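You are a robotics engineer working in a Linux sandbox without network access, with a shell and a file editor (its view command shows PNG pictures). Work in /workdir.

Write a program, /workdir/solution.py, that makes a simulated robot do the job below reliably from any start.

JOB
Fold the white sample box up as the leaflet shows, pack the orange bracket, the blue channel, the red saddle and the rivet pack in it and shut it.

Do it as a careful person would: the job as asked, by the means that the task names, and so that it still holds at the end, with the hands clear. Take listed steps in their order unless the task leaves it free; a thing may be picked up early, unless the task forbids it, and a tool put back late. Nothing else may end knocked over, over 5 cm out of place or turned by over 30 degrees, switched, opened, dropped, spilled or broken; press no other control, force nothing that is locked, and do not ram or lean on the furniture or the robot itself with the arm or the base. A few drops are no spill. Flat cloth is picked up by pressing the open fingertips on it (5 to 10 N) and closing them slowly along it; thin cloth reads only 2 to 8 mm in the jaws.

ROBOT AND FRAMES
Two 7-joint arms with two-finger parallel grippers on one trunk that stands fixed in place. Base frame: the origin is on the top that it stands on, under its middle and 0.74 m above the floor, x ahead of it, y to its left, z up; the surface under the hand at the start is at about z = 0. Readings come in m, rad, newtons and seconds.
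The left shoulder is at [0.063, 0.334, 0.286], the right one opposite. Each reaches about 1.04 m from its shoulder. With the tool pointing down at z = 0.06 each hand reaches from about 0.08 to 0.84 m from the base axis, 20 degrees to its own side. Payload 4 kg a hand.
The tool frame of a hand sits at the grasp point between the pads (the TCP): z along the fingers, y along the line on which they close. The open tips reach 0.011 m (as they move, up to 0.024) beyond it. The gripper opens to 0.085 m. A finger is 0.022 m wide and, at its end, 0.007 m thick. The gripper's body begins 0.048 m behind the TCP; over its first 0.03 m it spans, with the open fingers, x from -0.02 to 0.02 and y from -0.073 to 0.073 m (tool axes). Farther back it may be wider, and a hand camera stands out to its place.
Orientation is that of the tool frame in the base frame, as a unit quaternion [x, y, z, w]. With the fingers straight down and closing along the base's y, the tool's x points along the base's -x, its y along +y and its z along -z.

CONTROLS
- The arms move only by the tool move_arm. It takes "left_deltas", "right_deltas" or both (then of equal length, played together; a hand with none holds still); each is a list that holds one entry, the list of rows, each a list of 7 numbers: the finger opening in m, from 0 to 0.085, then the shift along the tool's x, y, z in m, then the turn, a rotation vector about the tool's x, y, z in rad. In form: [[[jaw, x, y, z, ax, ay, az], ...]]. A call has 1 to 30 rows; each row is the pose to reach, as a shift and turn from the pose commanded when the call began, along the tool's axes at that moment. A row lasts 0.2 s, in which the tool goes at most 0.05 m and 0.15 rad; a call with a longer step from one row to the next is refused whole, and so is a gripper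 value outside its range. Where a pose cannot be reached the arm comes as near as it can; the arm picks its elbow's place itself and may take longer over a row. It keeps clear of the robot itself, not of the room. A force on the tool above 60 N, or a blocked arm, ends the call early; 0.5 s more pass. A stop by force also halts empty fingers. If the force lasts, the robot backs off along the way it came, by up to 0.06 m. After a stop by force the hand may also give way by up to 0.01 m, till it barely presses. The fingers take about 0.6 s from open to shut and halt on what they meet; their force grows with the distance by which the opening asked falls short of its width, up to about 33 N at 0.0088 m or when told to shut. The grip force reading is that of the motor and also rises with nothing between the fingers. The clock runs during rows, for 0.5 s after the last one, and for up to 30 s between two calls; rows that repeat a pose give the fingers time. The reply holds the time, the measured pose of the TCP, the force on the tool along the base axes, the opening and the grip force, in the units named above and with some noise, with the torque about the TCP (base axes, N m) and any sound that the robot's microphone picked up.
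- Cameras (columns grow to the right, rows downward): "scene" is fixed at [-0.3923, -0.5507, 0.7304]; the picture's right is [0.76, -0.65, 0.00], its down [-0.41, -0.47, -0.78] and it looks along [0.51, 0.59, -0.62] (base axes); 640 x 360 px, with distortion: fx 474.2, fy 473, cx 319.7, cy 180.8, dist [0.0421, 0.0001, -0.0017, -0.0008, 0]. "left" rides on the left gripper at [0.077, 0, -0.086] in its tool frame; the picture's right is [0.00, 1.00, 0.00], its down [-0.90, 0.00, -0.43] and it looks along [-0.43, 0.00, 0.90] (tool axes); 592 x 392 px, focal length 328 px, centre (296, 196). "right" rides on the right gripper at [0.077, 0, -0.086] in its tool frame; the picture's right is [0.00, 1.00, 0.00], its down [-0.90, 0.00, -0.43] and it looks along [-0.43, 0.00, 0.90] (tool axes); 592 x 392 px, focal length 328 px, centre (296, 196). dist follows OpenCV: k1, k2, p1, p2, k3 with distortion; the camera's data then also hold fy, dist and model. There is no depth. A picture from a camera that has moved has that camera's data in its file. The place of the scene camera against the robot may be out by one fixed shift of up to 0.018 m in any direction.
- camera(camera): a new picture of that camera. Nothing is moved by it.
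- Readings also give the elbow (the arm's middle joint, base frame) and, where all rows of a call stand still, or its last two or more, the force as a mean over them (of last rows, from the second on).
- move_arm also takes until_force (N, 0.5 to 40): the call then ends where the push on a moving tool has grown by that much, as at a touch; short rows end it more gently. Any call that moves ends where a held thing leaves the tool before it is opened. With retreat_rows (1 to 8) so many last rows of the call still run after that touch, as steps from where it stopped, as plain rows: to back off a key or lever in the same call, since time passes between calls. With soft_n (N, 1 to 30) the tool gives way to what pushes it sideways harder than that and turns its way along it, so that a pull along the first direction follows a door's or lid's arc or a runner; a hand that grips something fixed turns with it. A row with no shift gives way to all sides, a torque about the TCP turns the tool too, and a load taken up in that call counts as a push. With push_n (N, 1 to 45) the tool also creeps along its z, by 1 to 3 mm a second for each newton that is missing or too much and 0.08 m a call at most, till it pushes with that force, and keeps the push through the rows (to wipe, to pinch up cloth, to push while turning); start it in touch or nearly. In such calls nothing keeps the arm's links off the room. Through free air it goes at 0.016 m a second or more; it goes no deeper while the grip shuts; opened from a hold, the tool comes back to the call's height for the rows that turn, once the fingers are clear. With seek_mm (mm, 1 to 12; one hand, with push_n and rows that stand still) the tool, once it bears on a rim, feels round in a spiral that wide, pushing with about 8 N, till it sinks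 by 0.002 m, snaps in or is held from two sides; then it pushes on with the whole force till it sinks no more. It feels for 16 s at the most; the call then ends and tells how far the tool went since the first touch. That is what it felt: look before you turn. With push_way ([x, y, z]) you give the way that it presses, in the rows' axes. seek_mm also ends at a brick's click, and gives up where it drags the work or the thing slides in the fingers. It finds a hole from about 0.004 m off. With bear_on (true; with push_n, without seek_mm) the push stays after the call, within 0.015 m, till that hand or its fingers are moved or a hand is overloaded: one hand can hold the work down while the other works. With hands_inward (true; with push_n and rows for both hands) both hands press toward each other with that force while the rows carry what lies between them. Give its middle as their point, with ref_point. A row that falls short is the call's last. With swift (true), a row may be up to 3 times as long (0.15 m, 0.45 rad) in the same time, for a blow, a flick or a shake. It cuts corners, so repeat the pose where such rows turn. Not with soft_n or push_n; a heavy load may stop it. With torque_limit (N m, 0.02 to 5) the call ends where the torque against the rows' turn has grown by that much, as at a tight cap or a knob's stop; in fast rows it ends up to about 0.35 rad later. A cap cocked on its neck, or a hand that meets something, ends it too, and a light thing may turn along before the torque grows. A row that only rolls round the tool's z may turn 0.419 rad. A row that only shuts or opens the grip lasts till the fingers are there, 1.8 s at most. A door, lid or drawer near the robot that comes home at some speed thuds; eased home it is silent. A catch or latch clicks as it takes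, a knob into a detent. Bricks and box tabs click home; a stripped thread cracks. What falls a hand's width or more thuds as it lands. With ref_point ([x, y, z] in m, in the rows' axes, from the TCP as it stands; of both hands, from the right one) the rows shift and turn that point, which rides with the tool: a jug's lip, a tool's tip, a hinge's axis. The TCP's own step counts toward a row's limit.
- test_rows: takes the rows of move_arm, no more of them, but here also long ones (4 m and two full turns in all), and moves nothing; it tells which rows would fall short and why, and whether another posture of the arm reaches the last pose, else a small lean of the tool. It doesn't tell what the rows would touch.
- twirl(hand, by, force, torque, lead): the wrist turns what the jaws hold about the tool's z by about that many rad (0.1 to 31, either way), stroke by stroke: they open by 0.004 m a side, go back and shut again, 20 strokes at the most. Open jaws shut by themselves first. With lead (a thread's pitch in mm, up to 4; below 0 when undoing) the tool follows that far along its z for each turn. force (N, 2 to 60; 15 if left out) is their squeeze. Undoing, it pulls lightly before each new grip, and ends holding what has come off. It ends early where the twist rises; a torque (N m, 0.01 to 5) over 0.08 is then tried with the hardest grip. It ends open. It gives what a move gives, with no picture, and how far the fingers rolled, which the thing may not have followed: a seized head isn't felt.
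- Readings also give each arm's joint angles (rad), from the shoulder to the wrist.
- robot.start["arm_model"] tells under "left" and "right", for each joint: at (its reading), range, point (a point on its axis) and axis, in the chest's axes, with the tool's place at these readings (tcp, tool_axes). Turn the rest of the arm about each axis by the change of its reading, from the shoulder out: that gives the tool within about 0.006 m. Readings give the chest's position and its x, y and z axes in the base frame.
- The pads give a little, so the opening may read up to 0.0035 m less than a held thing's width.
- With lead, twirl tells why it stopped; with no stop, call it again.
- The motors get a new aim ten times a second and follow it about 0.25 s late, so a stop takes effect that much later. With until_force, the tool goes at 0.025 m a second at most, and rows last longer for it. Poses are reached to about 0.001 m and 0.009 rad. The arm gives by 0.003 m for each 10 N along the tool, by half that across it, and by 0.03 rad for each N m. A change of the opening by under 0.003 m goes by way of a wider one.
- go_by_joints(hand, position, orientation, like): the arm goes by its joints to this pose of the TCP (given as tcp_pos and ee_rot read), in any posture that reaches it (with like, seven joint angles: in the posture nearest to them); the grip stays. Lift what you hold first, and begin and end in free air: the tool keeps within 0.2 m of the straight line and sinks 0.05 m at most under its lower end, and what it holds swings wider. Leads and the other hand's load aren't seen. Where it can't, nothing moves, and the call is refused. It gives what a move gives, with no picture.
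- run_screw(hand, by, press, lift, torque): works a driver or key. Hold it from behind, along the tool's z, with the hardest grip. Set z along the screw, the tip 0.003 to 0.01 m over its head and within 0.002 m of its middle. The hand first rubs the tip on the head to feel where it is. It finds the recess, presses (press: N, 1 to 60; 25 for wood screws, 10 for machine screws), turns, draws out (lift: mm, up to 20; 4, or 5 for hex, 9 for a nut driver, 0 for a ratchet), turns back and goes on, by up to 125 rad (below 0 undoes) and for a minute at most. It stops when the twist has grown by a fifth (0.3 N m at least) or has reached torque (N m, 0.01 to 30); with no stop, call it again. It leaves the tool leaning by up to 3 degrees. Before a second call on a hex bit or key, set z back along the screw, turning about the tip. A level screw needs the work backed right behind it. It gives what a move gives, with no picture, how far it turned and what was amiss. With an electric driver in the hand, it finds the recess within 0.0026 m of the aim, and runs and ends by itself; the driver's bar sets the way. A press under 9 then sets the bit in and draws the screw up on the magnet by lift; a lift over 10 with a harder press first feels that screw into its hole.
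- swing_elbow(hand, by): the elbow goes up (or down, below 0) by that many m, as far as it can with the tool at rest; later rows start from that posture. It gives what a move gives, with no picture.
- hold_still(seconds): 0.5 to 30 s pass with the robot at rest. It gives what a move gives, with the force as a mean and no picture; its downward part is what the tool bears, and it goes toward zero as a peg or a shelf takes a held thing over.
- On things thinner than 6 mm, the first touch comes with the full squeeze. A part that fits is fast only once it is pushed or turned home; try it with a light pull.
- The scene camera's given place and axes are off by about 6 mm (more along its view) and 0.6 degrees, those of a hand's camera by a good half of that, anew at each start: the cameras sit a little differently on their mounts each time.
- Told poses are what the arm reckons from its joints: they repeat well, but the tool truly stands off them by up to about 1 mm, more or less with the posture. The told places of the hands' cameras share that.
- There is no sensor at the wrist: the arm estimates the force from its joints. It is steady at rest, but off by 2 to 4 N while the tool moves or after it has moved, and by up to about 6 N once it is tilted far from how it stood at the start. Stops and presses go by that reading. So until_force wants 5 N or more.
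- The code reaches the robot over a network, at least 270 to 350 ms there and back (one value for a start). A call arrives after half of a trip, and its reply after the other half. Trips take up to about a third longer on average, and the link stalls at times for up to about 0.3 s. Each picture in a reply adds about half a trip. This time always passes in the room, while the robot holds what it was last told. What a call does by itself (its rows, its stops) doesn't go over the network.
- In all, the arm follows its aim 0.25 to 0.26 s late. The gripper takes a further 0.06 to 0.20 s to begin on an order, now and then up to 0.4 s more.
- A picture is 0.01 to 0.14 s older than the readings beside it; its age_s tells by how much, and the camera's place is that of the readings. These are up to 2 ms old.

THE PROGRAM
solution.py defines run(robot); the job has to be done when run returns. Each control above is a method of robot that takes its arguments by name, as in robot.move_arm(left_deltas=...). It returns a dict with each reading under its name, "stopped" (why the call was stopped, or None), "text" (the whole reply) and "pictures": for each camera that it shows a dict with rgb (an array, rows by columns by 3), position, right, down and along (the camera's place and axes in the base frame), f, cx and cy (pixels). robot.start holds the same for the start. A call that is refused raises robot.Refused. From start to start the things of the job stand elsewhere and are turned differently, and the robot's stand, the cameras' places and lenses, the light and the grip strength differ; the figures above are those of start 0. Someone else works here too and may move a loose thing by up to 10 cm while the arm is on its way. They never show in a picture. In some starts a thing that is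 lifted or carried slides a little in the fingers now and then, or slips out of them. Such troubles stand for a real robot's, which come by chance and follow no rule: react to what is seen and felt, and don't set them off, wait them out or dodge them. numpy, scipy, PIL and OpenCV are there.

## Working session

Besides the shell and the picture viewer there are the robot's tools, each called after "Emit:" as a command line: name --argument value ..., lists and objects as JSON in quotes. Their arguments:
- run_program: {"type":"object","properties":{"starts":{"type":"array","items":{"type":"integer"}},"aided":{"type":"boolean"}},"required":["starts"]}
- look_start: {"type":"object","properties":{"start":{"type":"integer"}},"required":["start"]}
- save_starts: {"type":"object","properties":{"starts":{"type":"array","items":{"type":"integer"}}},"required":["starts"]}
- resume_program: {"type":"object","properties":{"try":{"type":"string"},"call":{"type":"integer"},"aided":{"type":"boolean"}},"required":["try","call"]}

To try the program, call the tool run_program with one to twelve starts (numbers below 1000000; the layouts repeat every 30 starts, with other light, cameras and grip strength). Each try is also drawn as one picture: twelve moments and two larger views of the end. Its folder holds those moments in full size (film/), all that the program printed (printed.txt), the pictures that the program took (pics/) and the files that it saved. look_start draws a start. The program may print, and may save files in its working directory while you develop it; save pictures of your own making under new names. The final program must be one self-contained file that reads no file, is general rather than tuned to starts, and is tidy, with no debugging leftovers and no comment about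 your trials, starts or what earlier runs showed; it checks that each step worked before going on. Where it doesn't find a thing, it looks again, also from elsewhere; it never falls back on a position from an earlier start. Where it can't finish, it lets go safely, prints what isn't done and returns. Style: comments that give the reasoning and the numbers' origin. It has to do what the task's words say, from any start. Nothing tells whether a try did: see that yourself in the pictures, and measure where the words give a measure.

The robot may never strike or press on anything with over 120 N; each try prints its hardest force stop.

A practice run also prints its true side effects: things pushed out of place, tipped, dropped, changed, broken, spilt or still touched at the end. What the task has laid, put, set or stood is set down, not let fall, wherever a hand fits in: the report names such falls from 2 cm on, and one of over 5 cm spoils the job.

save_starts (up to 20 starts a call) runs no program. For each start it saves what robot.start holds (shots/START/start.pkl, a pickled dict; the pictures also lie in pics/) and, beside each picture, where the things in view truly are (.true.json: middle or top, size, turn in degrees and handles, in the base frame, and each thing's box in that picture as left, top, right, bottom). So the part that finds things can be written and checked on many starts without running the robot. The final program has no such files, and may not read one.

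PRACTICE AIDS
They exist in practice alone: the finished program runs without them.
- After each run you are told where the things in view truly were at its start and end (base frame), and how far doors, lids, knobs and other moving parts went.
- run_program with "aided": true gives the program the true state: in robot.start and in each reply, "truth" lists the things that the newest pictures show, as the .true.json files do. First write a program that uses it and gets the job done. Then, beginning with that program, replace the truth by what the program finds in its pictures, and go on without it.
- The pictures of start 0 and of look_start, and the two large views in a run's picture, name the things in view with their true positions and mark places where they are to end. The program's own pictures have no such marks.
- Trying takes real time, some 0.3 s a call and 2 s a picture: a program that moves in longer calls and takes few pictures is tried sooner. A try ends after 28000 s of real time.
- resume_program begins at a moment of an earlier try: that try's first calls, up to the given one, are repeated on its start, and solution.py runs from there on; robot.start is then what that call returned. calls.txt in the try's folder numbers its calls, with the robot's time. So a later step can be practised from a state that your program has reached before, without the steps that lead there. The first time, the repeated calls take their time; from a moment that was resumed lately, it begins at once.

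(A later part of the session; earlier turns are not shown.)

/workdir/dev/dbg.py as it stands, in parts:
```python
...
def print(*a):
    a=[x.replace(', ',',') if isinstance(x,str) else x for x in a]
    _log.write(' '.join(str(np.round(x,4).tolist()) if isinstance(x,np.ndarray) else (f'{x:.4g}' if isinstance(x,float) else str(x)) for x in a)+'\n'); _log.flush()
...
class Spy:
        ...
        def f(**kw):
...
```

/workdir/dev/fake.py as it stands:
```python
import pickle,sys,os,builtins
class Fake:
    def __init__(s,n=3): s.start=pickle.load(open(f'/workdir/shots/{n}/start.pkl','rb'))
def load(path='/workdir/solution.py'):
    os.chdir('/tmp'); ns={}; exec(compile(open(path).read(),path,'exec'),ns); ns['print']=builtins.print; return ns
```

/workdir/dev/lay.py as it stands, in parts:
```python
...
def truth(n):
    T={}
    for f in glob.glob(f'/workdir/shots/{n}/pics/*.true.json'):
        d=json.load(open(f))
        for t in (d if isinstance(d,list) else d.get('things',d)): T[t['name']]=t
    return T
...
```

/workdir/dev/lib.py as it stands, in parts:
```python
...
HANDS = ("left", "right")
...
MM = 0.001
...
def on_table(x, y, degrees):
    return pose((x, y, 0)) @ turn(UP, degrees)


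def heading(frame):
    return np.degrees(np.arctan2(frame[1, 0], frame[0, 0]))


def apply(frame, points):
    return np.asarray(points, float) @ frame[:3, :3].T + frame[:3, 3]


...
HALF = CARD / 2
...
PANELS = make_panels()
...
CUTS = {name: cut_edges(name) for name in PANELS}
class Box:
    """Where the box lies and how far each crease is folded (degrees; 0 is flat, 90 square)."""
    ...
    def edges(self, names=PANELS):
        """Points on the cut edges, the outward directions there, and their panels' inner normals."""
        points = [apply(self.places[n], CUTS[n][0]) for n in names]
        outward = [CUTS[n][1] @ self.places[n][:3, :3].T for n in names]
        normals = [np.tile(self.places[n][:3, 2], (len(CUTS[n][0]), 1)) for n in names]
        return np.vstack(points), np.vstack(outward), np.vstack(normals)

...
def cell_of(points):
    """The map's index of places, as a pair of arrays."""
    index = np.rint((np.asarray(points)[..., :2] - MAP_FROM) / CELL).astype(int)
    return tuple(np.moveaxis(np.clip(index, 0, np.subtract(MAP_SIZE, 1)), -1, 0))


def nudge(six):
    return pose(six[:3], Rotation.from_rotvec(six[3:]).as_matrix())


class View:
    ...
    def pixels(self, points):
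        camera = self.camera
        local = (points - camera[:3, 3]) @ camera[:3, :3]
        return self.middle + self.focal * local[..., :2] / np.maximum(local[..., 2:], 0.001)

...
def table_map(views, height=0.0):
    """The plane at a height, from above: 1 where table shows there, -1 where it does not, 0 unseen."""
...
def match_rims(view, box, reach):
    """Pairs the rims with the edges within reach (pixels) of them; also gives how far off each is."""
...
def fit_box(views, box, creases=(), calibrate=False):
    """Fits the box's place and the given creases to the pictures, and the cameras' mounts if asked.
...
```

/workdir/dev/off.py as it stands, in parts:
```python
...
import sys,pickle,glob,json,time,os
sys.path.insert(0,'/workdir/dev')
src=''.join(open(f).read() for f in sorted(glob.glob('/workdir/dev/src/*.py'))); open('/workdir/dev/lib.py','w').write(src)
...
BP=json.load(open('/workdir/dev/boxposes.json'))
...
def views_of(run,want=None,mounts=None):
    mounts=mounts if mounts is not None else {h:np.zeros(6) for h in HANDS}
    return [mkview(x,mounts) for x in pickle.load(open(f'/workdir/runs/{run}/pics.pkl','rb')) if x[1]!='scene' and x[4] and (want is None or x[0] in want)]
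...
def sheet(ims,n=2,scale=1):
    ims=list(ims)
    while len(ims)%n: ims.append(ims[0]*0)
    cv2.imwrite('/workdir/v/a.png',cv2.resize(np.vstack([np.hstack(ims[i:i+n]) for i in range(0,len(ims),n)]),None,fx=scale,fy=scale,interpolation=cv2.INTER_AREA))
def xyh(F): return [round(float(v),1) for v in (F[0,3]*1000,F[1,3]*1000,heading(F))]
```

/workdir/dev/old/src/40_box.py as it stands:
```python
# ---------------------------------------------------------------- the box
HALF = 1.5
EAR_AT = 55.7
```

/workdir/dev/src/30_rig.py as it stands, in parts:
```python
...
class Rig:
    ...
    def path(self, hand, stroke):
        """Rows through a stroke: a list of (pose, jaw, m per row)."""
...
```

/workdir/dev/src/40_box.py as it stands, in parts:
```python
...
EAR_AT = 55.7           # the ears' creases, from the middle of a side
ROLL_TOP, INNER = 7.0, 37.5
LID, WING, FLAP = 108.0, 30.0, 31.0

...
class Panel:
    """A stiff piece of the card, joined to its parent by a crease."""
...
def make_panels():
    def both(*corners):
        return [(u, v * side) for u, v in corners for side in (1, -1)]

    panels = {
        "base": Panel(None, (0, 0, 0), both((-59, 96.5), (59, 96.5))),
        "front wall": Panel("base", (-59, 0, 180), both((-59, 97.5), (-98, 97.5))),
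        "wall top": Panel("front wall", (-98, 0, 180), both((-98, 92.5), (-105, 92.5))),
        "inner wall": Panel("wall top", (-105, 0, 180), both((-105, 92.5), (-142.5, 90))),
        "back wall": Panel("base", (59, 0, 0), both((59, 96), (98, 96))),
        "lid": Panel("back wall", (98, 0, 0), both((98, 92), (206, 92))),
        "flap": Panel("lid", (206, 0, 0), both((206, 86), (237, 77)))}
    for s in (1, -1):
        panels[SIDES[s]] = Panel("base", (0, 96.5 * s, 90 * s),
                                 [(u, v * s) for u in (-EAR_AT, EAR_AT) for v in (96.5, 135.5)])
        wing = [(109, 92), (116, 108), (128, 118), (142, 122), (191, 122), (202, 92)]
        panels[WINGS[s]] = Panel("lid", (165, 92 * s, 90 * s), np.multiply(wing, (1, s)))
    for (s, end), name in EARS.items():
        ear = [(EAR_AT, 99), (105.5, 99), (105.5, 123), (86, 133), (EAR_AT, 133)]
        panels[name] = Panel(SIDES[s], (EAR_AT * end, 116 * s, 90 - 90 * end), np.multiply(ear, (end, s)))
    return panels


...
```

```bash
cd /workdir; python3 dev/lay.py >/dev/null
```

```text
(no output)
```

View /workdir/v/lay.png

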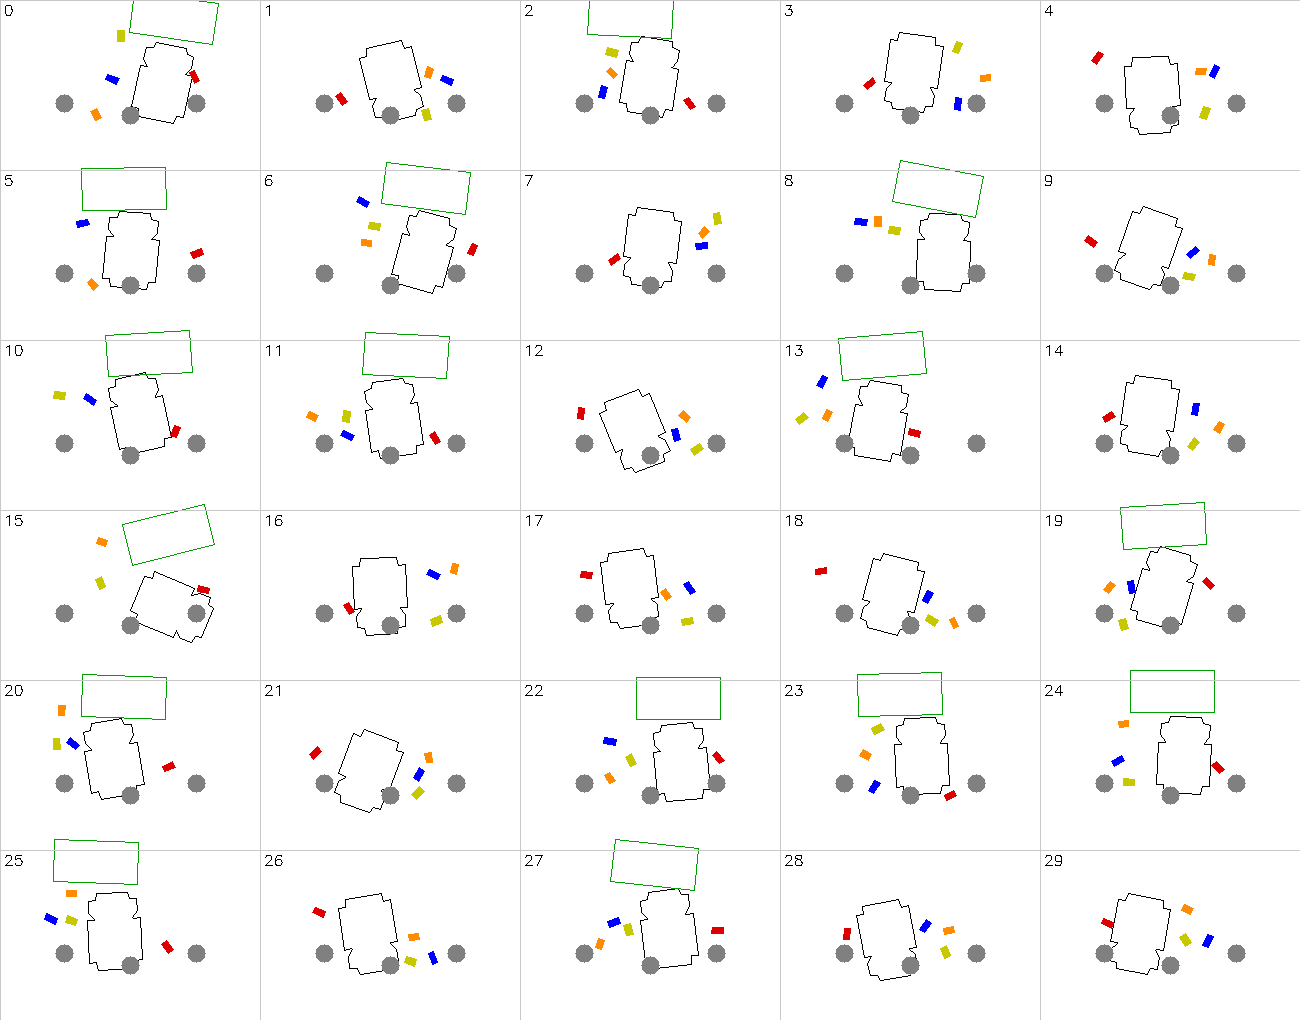

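```bash
cd /workdir && cat > v/res.py <<'E'
import sys; sys.path.insert(0,'/workdir/dev')
from off import *
acc={}
for n in (16,24):
    vs=views_of(f'058_start{n}'); b=BP[str(n)]
    box=Box(on_table(b[0],b[1],np.degrees(b[2])))
    box,s=fit_box(vs,box,calibrate=True); box,s=fit_box(vs,box,calibrate=True)
    print(n,len(vs),xyh(box.frame),[round(b[0]*1000,1),round(b[1]*1000,1),round(np.degrees(b[2]),1)],s,{h:(m*1000).round(1).tolist() for h,m in vs[0].mounts.items()})
    P,O,N=box.edges()
    for v in vs:
        (i,f,t,a),off=match_rims(v,box,4)
        p=P[i]+N[i]*f[:,None]*HALF*MM
        px=v.pixels(p); sc=((v.pixels(p+O[i]*MM)-px)*a).sum(1)
        r=((t-px)*a).sum(1)/sc
        for k,x in zip(i,r): acc.setdefault(k,[]).append(x)
P,O,N=Box(np.eye(4)).edges()
names=sum([[n]*len(CUTS[n][0]) for n in PANELS],[])
last=None
for k in range(len(P)):
    key=(names[k],tuple(O[k,:2].round(2).tolist()))
    if key!=last: print('\n',key,(P[k,:2]*1000).round().tolist(),end=': '); last=key
    print(f'{np.median(acc[k]):.1f}' if k in acc else '-',end=' ')
E
python3 v/res.py
```

```text
16 20 [189.9, 49.9, -177.8] [189.8, 50.4, np.float64(-177.8)] 0.8627450980392157 {'left': [1.2, -3.4, 5.7, -3.6, 4.3, 5.9], 'right': [0.6, 3.3, 2.8, -3.4, -2.1, 1.1]}
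24 17 [152.2, -70.4, -2.4] [153.1, -70.3, np.float64(-2.5)] 0.9024242424242425 {'left': [-1.4, 3.9, 5.7, -1.9, -2.5, -7.3], 'right': [-1.1, -0.9, -4.2, 1.5, 5.1, 7.7]}

 ('base', (0.0, 1.0)) [56.0, 96.0]: - - 
 ('base', (0.0, -1.0)) [-56.0, -96.0]: - - 
 ('front wall', (0.0, 1.0)) [-62.0, 98.0]: - - - - - - - 
 ('front wall', (-1.0, 0.0)) [-98.0, 95.0]: 0.6 0.8 
 ('front wall', (0.0, -1.0)) [-95.0, -98.0]: - - - - - - - 
 ('wall top', (0.0, 1.0)) [-102.0, 92.0]: 1.2 
 ('wall top', (0.0, -1.0)) [-102.0, -92.0]: 1.3 
 ('inner wall', (-0.07, 1.0)) [-108.0, 92.0]: 1.1 1.0 0.9 0.9 0.8 0.7 0.6 
 ('inner wall', (-1.0, 0.0)) [-143.0, 88.0]: -1.0 -1.2 -1.2 -1.0 -1.2 -1.2 -1.3 -1.3 -1.1 -1.0 -1.1 -1.1 -1.1 -0.9 -1.1 -1.0 -0.8 -1.0 -1.0 -0.7 
 ('inner wall', (-0.07, -1.0)) [-140.0, -90.0]: 0.5 0.7 0.8 0.9 0.9 0.9 0.8 
 ('back wall', (0.0, 1.0)) [95.0, 96.0]: - - - - - - - 
 ('back wall', (0.0, -1.0)) [62.0, -96.0]: - - - - - - - 
 ('back wall', (1.0, 0.0)) [98.0, -93.0]: 1.4 0.6 
 ('lid', (0.0, 1.0)) [203.0, 92.0]: 0.8 1.4 0.6 
 ('lid', (0.0, -1.0)) [101.0, -92.0]: 0.6 0.5 0.7 
 ('lid', (1.0, 0.0)) [206.0, -89.0]: 0.8 0.7 
 ('flap', (0.28, 0.96)) [234.0, 78.0]: -0.7 -0.3 0.0 0.4 0.8 1.2 
 ('flap', (0.28, -0.96)) [209.0, -85.0]: 1.2 0.7 0.3 0.0 -0.4 -0.9 
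 ('flap', (1.0, 0.0)) [237.0, -74.0]: 0.0 0.0 0.0 0.0 0.3 0.4 0.7 0.7 0.7 0.7 0.7 0.5 0.6 0.6 0.6 0.4 0.3 0.4 0.4 0.2 0.3 0.2 0.3 0.3 0.3 0.3 0.3 0.3 0.4 0.1 
 ('left side', (0.0, 1.0)) [53.0, 136.0]: 0.0 0.0 0.0 0.0 0.0 0.0 0.0 0.0 0.0 0.0 0.0 0.1 0.0 -0.1 0.0 0.0 0.0 0.0 0.0 0.0 -0.3 -0.2 
 ('left wing', (0.94, 0.34)) [201.0, 94.0]: -1.4 -1.6 -2.0 -2.1 -2.5 -2.1 
 ('left wing', (0.0, 1.0)) [188.0, 122.0]: 0.7 1.0 1.0 1.0 1.2 0.9 1.1 1.0 0.9 
 ('left wing', (-0.27, 0.96)) [138.0, 121.0]: 1.4 0.5 
 ('left wing', (-0.64, 0.77)) [126.0, 116.0]: 0.3 1.1 1.5 
 ('left wing', (-0.92, 0.4)) [115.0, 105.0]: 3.2 4.3 4.4 
 ('right side', (0.0, -1.0)) [-53.0, -136.0]: -0.3 -0.3 -0.2 -0.1 -0.2 -0.2 -0.2 -0.1 -0.2 0.0 -0.2 -0.1 -0.2 0.0 -0.1 -0.1 -0.1 -0.1 -0.1 -0.2 -0.2 -0.2 
 ('right wing', (-0.92, -0.4)) [110.0, -95.0]: 4.4 4.3 3.0 
 ('right wing', (-0.64, -0.77)) [118.0, -110.0]: 1.6 1.0 0.3 
 ('right wing', (-0.27, -0.96)) [132.0, -119.0]: 0.6 1.6 
 ('right wing', (0.0, -1.0)) [145.0, -122.0]: 1.0 0.9 1.0 1.2 1.1 1.1 1.0 1.1 0.8 
 ('right wing', (0.94, -0.34)) [192.0, -120.0]: -1.7 -1.7 -1.4 -1.5 -1.2 -1.4 
 ('left back ear', (0.0, -1.0)) [58.0, 99.0]: 0.3 0.1 0.0 0.0 0.0 -0.2 0.0 -0.3 -0.4 
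 ('left back ear', (1.0, 0.0)) [106.0, 102.0]: -2.6 -2.9 -2.9 -2.9 
 ('left back ear', (0.46, 0.89)) [103.0, 124.0]: -1.3 -0.8 -1.0 -1.0 
 ('left back ear', (0.0, 1.0)) [83.0, 133.0]: 0.0 0.6 0.6 0.7 0.4 0.4 
 ('left front ear', (0.0, 1.0)) [-58.0, 133.0]: 0.3 0.3 0.3 0.3 0.3 0.3 
 ('left front ear', (-0.46, 0.89)) [-88.0, 132.0]: 0.2 0.2 0.3 0.3 
 ('left front ear', (-1.0, 0.0)) [-106.0, 120.0]: 0.0 0.0 0.0 0.0 
 ('left front ear', (0.0, -1.0)) [-103.0, 99.0]: -0.3 0.0 -0.2 -0.3 -0.2 -0.2 -0.2 -0.2 0.3 
 ('right back ear', (0.0, -1.0)) [58.0, -133.0]: 0.4 0.3 0.4 0.4 0.4 0.0 
 ('right back ear', (0.46, -0.89)) [88.0, -132.0]: -0.9 -0.9 -0.8 -1.0 
 ('right back ear', (1.0, 0.0)) [106.0, -120.0]: -2.6 -2.6 -2.7 -2.5 
 ('right back ear', (0.0, 1.0)) [103.0, -99.0]: 0.0 0.3 0.3 0.3 0.3 0.2 0.0 0.3 0.3 
 ('right front ear', (0.0, 1.0)) [-58.0, -99.0]: 0.5 0.0 0.0 -0.1 -0.2 -0.1 -0.1 0.0 0.0 
 ('right front ear', (-1.0, 0.0)) [-106.0, -102.0]: 0.5 0.4 0.5 0.5 
 ('right front ear', (-0.46, -0.89)) [-103.0, -124.0]: 0.1 0.2 0.1 0.0 
 ('right front ear', (0.0, -1.0)) [-83.0, -133.0]: 0.2 0.2 0.3 0.3 0.3 0.2 
```

```bash
cd /workdir && cat > v/rect.py <<'E'
import sys; sys.path.insert(0,'/workdir/dev')
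from off import *
n=24
vs=views_of(f'058_start{n}'); b=BP[str(n)]
box=Box(on_table(b[0],b[1],np.degrees(b[2])))
box,s=fit_box(vs,box,calibrate=True); box,s=fit_box(vs,box,calibrate=True)
k=3.5
U,V=np.meshgrid(np.arange(-155,245,1/k),np.arange(145,-20,-1/k))
P=apply(box.frame,np.dstack([U,V,U*0+3])*MM)
ims=[]
for v in vs:
    px=np.float32(v.pixels(P)); im=cv2.remap(np.float32(v.rgb),px[...,0],px[...,1],cv2.INTER_CUBIC); c=cv2.remap(v.clear,px[...,0],px[...,1],cv2.INTER_LINEAR)
    im[c<.99]=np.nan; ims.append(im)
im=np.nan_to_num(np.nanmean(ims,0)).clip(0,255).astype(np.uint8)[:,:,::-1].copy()
for p in PANELS.values():
    q=np.int32(np.c_[(p.corners[:,0]/MM+155)*k,(145-p.corners[:,1]/MM)*k])
    for t in q: cv2.circle(im,tuple(int(x) for x in t),2,(0,0,255),-1)
cv2.imwrite('/workdir/v/a.png',im)
E
python3 v/rect.py 2>&1 | grep -v Warn
```

```text
  im=np.nan_to_num(np.nanmean(ims,0)).clip(0,255).astype(np.uint8)[:,:,::-1].copy()
```

View /workdir/v/a.png

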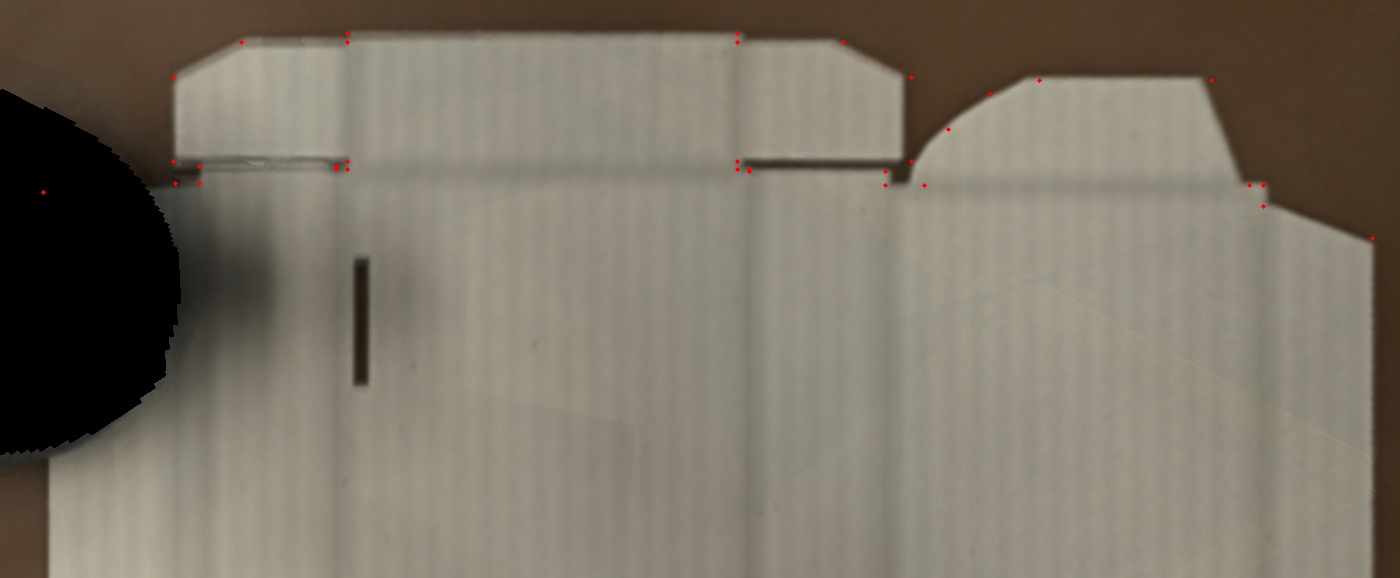

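```bash
cd /workdir && python3 - <<'E'
p='dev/src/40_box.py'; s=open(p).read()
s=s.replace('both((-98, 92.5), (-105, 92.5))','both((-98, 93.5), (-105, 93.5))').replace('both((-105, 92.5), (-142.5, 90))','both((-105, 93.5), (-141.5, 90.5))')
s=s.replace('both((98, 92), (206, 92))','both((98, 92.7), (206.5, 92.7))').replace('Panel("lid", (206, 0, 0), both((206, 86), (237, 77)))','Panel("lid", (206.5, 0, 0), both((206.5, 87.3), (237.4, 75.8)))')
s=s.replace('wing = [(109, 92), (116, 108), (128, 118), (142, 122), (191, 122), (202, 92)]','wing = [(104.6, 92.7), (107.7, 101), (118.5, 112.5), (138, 123), (189, 123), (200.2, 92.7)]').replace('(165, 92 * s, 90 * s)','(163, 92.7 * s, 90 * s)')
s=s.replace('''        ear = [(EAR_AT, 99), (105.5, 99), (105.5, 123), (86, 133), (EAR_AT, 133)]''','''        tip = 104.3 - 1.4 * end
        ear = [(EAR_AT, 99), (tip, 99), (tip, 123.3), (85.3 - end, 133.3), (EAR_AT, 133.3)]''')
s=s.replace("ROLL_TOP, INNER = 7.0, 37.5","ROLL_TOP, INNER = 7.0, 36.5").replace("LID, WING, FLAP = 108.0, 30.0, 31.0","LID, WING, FLAP = 108.5, 30.3, 31.0")
open(p,'w').write(s)
E
cat > v/sub.py <<'E'
import sys; sys.path.insert(0,'/workdir/dev')
from off import *
for n in (16,24):
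    M={h:np.zeros(6) for h in HANDS}
    vs=views_of(f'058_start{n}',mounts=M); b=BP[str(n)]
    box0=Box(on_table(b[0],b[1],np.degrees(b[2])))
    box,s=fit_box(vs,box0,calibrate=True); ref={h:M[h].copy() for h in HANDS}
    print(n,xyh(box.frame),xyh(box0.frame),round(s,2),{h:(m*1000).round(1).tolist() for h,m in M.items()})
    print([(i,v.hand[0],round(heading(v.told)+90),round(v.told[2,3],2)) for i,v in enumerate(vs)])
    rng=np.random.default_rng(0)
    for m in (2,3,4):
        es=[]
        for k in range(6):
            sub=sum([list(rng.choice([i for i,v in enumerate(vs) if v.hand==h],m,replace=False)) for h in HANDS],[])
            t=time.time(); bx,s=fit_box([vs[i] for i in sub],box0,calibrate=True); dt=time.time()-t
            P=np.array([[x,y,0.2] for x in(-.08,0,.08) for y in (-.08,0,.04)])
            e=max(np.abs((lambda a,b:(a[:,:2]/a[:,2:]-b[:,:2]/b[:,2:])*0.2)(apply(np.linalg.inv(nudge(M[h])),P),apply(np.linalg.inv(nudge(ref[h])),P))).max() for h in HANDS)
            es.append(round(float(e*1000),1))
        print(m,es,round(dt,1))
E
python3 v/sub.py
```

```text
16 [190.0, 50.1, -177.9] [189.8, 50.4, -177.8] 0.98 {'left': [1.3, -3.3, 5.4, -3.3, 3.5, 7.7], 'right': [0.1, 3.0, 2.7, -4.0, -1.5, 3.2]}
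[(0, 'l', 60, np.float64(0.35)), (1, 'l', 61, np.float64(0.19)), (2, 'l', 0, np.float64(0.35)), (3, 'l', -1, np.float64(0.18)), (4, 'l', -60, np.float64(0.35)), (5, 'l', -59, np.float64(0.18)), (6, 'l', 240, np.float64(0.35)), (7, 'l', 241, np.float64(0.19)), (8, 'l', 180, np.float64(0.35)), (9, 'l', 179, np.float64(0.2)), (10, 'r', -60, np.float64(0.35)), (11, 'r', -60, np.float64(0.19)), (12, 'r', 0, np.float64(0.35)), (13, 'r', 1, np.float64(0.18)), (14, 'r', 60, np.float64(0.35)), (15, 'r', 60, np.float64(0.18)), (16, 'r', 120, np.float64(0.35)), (17, 'r', 119, np.float64(0.19)), (18, 'r', 180, np.float64(0.35)), (19, 'r', 181, np.float64(0.2))]
2 [3.4, 1.0, 3.0, 1.0, 0.8, 1.9] 0.1
3 [2.2, 1.0, 0.6, 1.3, 0.7, 1.1] 0.2
4 [0.7, 1.2, 1.0, 1.0, 0.5, 1.1] 0.3
24 [152.2, -70.2, -2.5] [153.1, -70.3, -2.5] 0.97 {'left': [-1.1, 4.0, 5.6, -1.9, -3.3, -7.7], 'right': [-1.1, -0.9, -4.2, 2.0, 5.0, 7.6]}
[(0, 'l', 60, np.float64(0.35)), (1, 'l', 0, np.float64(0.35)), (2, 'l', -60, np.float64(0.35)), (3, 'l', 240, np.float64(0.35)), (4, 'l', 240, np.float64(0.19)), (5, 'l', 180, np.float64(0.35)), (6, 'l', 179, np.float64(0.2)), (7, 'r', -60, np.float64(0.35)), (8, 'r', -60, np.float64(0.19)), (9, 'r', 0, np.float64(0.35)), (10, 'r', 1, np.float64(0.18)), (11, 'r', 60, np.float64(0.35)), (12, 'r', 60, np.float64(0.18)), (13, 'r', 120, np.float64(0.35)), (14, 'r', 119, np.float64(0.19)), (15, 'r', 180, np.float64(0.35)), (16, 'r', 181, np.float64(0.2))]
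2 [1.8, 3.2, 1.4, 2.4, 0.6, 2.1] 0.1
3 [2.7, 2.2, 0.8, 1.8, 2.6, 1.5] 0.2
4 [1.4, 1.1, 1.5, 1.7, 1.8, 1.3] 0.2
```

```bash
cd /workdir && cat > v/parts.py <<'E'
import sys; sys.path.insert(0,'/workdir/dev')
from off import *
from lay import truth
rows=[]
V={n:views_of(f'058_start{n}') for n in (16,24)}
for n in V:
    b=BP[str(n)]; fit_box(V[n],Box(on_table(b[0],b[1],np.degrees(b[2]))),calibrate=True)
for name in ('orange bracket','blue channel','red saddle','rivet pack'):
    c=[]
    for n in V:
        t=truth(n)[name]; print(n,{k:t[k] for k in t if k not in('box','box_px')})
        for v in V[n]:
            p=v.pixels(np.array([t['centre']]))[0]
            if 40<p[0]<552 and 30<p[1]<260 and v.clear[int(p[1]),int(p[0])]: c.append((np.linalg.norm(v.told[:3,3]-t['centre']),v,p,t))
    c.sort(key=lambda x:x[0])
    for d,v,p,t in c[:6]:
        k=d*14; M=np.array([[k,0,110-k*p[0]],[0,k,110-k*p[1]]]); k=k/1.6; M=np.array([[k,0,110-k*p[0]],[0,k,110-k*p[1]]])
        im=cv2.warpAffine(v.rgb[:,:,::-1],M,(220,220),flags=cv2.INTER_CUBIC)
        F=on_table(*t['centre'][:2],t['yaw']); s=np.array(t['size'])
        for x,y,z in itertools.product((-.5,.5),(-.5,.5),(0,1)):
            q=v.pixels(apply(F,[s*[x,y,z]]))[0]; cv2.circle(im,tuple(int(round(a)) for a in M@[*q,1]),2,(0,255,0) if x>0 else (255,255,255),-1)
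        rows.append(im)
sheet(rows,6)
E
python3 v/parts.py
```

```text
16 {'name': 'orange bracket', 'centre': [0.282, -0.323, 0.014], 'size': [0.05, 0.032, 0.028], 'yaw': 170.0, 'tilt': 0, 'foot_top_z': [0.0, 0.028]}
24 {'name': 'orange bracket', 'centre': [0.356, 0.232, 0.014], 'size': [0.05, 0.032, 0.028], 'yaw': 97.0, 'tilt': 0, 'foot_top_z': [0.0, 0.028]}
16 {'name': 'blue channel', 'centre': [0.252, -0.218, 0.012], 'size': [0.06, 0.03, 0.024], 'yaw': 64.0, 'tilt': 0, 'foot_top_z': [0.0, 0.024]}
24 {'name': 'blue channel', 'centre': [0.17, 0.259, 0.012], 'size': [0.06, 0.03, 0.024], 'yaw': 124.0, 'tilt': 0, 'foot_top_z': [0.0, 0.024]}
16 {'name': 'red saddle', 'centre': [0.082, 0.204, 0.012], 'size': [0.03, 0.056, 0.024], 'yaw': -58.0, 'tilt': 0, 'foot_top_z': [0.0, 0.024]}
24 {'name': 'red saddle', 'centre': [0.139, -0.24, 0.012], 'size': [0.03, 0.056, 0.024], 'yaw': 133.0, 'tilt': 0, 'foot_top_z': [0.0, 0.024]}
16 {'name': 'rivet pack', 'centre': [0.02, -0.232, 0.012], 'size': [0.055, 0.034, 0.024], 'yaw': -70.0, 'tilt': 0, 'foot_top_z': [0.0, 0.024]}
24 {'name': 'rivet pack', 'centre': [0.063, 0.207, 0.012], 'size': [0.055, 0.034, 0.024], 'yaw': -91.0, 'tilt': 0, 'foot_top_z': [0.0, 0.024]}
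```

View /workdir/v/a.png

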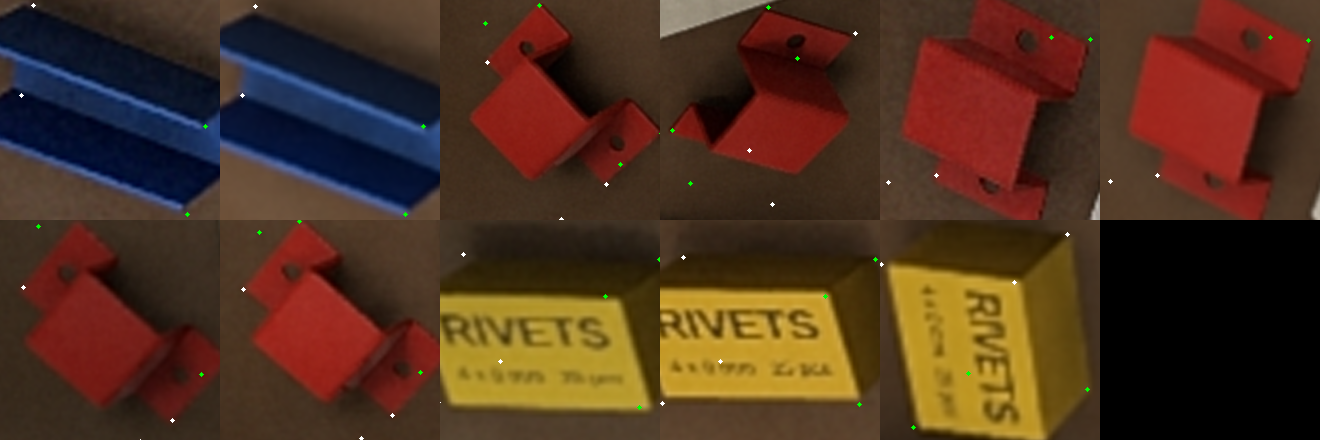

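```bash
cd /workdir && cat > v/parts2.py <<'E'
import sys; sys.path.insert(0,'/workdir/dev')
from off import *
from lay import truth
rows=[]
for n in (0,2,4,6,9,12,15,18,21,28):
    V=views_of(f'057_start{n}'); b=BP[str(n)]; fit_box(V,Box(on_table(b[0],b[1],np.degrees(b[2]))),calibrate=False)
    out=[]
    for name in ('orange bracket','blue channel','red saddle','rivet pack'):
        t=truth(n).get(name)
        if not t: continue
        H=[];S=[];best=None
        for v in V:
            p=v.pixels(np.array([t['centre']]))[0]
            if 30<p[0]<562 and 25<p[1]<270 and v.clear[int(p[1]),int(p[0])]:
                sl=np.s_[int(p[1])-25:int(p[1])+25,int(p[0])-30:int(p[0])+30]
                m=(v.colour[sl]>0.6); H+=list(v.hue[sl][m]); S+=list(v.colour[sl][m]); best=(v,p)
        if H: out.append(f"{name[:3]} h{np.percentile(H,(5,50,95)).round().astype(int).tolist()} s{np.percentile(S,50):.2f}")
        if name.startswith('or') and best:
            v,p=best; k=3; M=np.array([[k,0,110-k*p[0]],[0,k,110-k*p[1]]]); im=cv2.warpAffine(v.rgb[:,:,::-1],M,(220,220),flags=cv2.INTER_CUBIC)
            F=on_table(*t['centre'][:2],t['yaw']); s=np.array(t['size'])
            for x,y,z in itertools.product((-.5,.5),(-.5,.5),(0,1)):
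                q=v.pixels(apply(F,[s*[x,y,z]]))[0]; cv2.circle(im,tuple(int(round(a)) for a in M@[*q,1]),2,(0,255,0) if x>0 else (255,255,255),-1)
            rows.append(im)
    tb=[np.percentile(v.colour[(v.table>0)&(v.clear>0)],(50,99)).round(2).tolist() for v in V[:2]]
    print(n,*out,tb)
sheet(rows,5)
E
python3 v/parts2.py
```

```text
0 ora h[8, 9, 12] s0.64 blu h[222, 223, 227] s0.68 red h[2, 3, 7] s0.70 riv h[38, 44, 48] s0.70 [[0.36, 0.47], [0.44, 0.52]]
2 ora h[8, 11, 15] s0.74 blu h[221, 222, 225] s0.71 red h[1, 2, 8] s0.72 riv h[37, 45, 46] s0.69 [[0.41, 0.52], [0.43, 0.49]]
4 ora h[10, 13, 17] s0.79 blu h[12, 222, 224] s0.72 red h[2, 3, 9] s0.73 riv h[34, 43, 45] s0.76 [[0.42, 0.47], [0.44, 0.49]]
6 ora h[9, 12, 15] s0.75 blu h[221, 222, 224] s0.65 red h[3, 4, 10] s0.72 riv h[38, 46, 47] s0.68 [[0.36, 0.48], [0.43, 0.49]]
9 ora h[11, 12, 15] s0.80 blu h[221, 223, 225] s0.71 red h[1, 2, 8] s0.74 riv h[37, 44, 46] s0.71 [[0.39, 0.43], [0.37, 0.44]]
12 ora h[11, 12, 17] s0.80 blu h[220, 221, 224] s0.71 red h[3, 4, 12] s0.76 riv h[35, 43, 46] s0.75 [[0.43, 0.5], [0.39, 0.67]]
15 ora h[9, 11, 14] s0.71 red h[2, 3, 7] s0.70 riv h[40, 47, 47] s0.67 [[0.39, 0.53], [0.4, 0.48]]
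18 ora h[12, 13, 16] s0.81 blu h[221, 222, 224] s0.70 red h[2, 3, 8] s0.73 riv h[37, 45, 47] s0.73 [[0.38, 0.42], [0.39, 0.46]]
21 ora h[9, 11, 14] s0.77 blu h[221, 223, 226] s0.75 red h[0, 2, 6] s0.71 riv h[39, 45, 47] s0.70 [[0.33, 0.38], [0.34, 0.45]]
28 ora h[11, 15, 18] s0.80 blu h[220, 222, 224] s0.66 red h[3, 4, 8] s0.70 riv h[36, 44, 63] s0.70 [[0.39, 0.43], [0.43, 0.49]]
```

View /workdir/v/a.png

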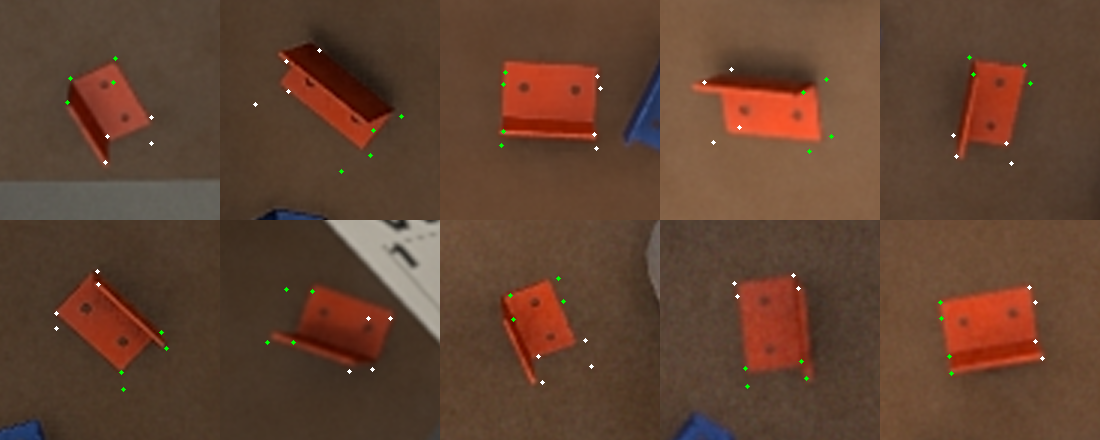

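```bash
cd /workdir && cat > v/maps.py <<'E'
import sys; sys.path.insert(0,'/workdir/dev')
from off import *
rows=[]
for n in (0,2,4,6,9,12,15,18,21,28):
    V=views_of(f'057_start{n}'); m=table_map(V)
    im=cv2.cvtColor(np.uint8(127+m*127),cv2.COLOR_GRAY2BGR)
    for x in (0,.1,.2,.3,.4): i,j=cell_of([x,0]); im[i,::4]=(0,0,255)
    im=np.ascontiguousarray(im[::-1,::-1]); cv2.putText(im,str(n),(5,20),0,.6,(0,200,0),2); rows.append(im)
sheet(rows,4)
E
python3 v/maps.py
```

```text
(no output)
```

View /workdir/v/a.png

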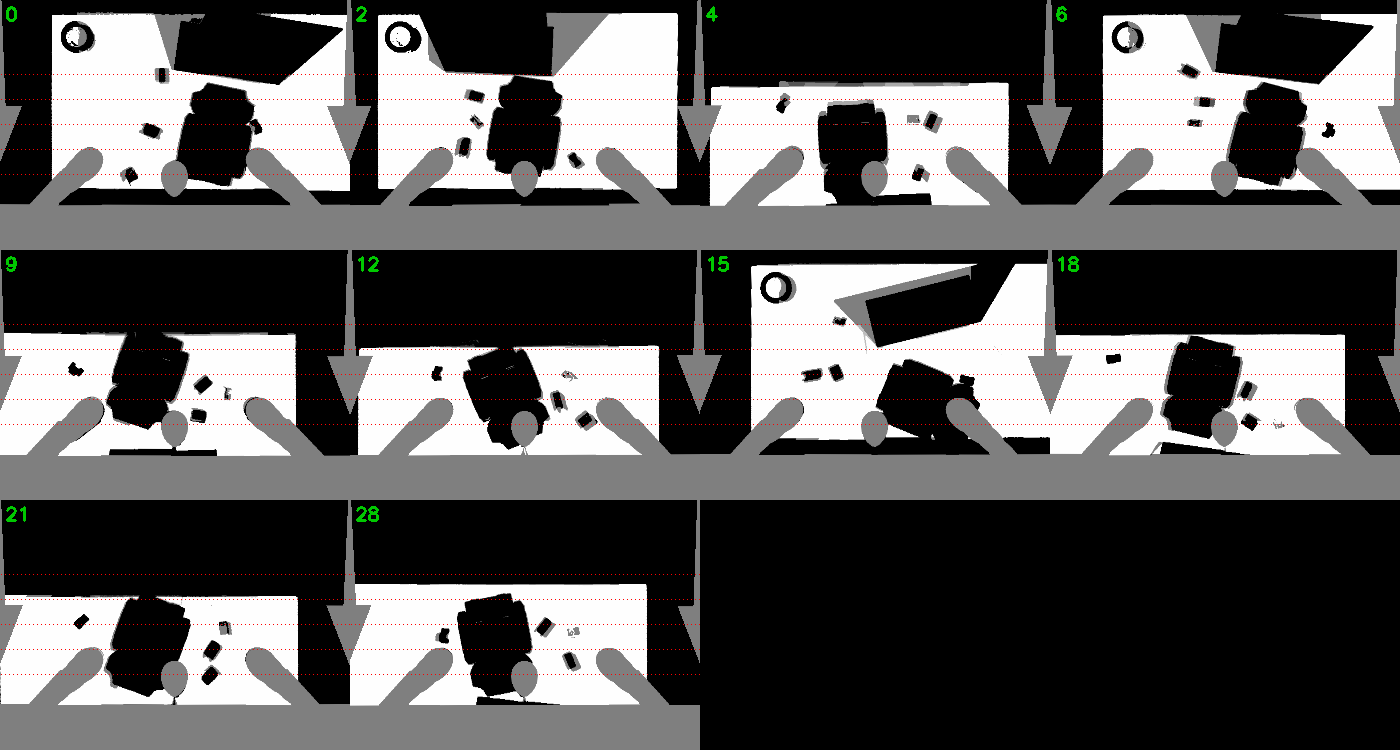

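```bash
cd /workdir
python3 - <<'E'
import sys; sys.path.insert(0,'/workdir/dev')
from off import *
ims=[]
for n in (0,9):
    V=views_of(f'057_start{n}'); ims+=[V[0].rgb[:,:,::-1],V[1].rgb[:,:,::-1]]
sheet(ims,2,0.9)
E
```

```text
(no output)
```

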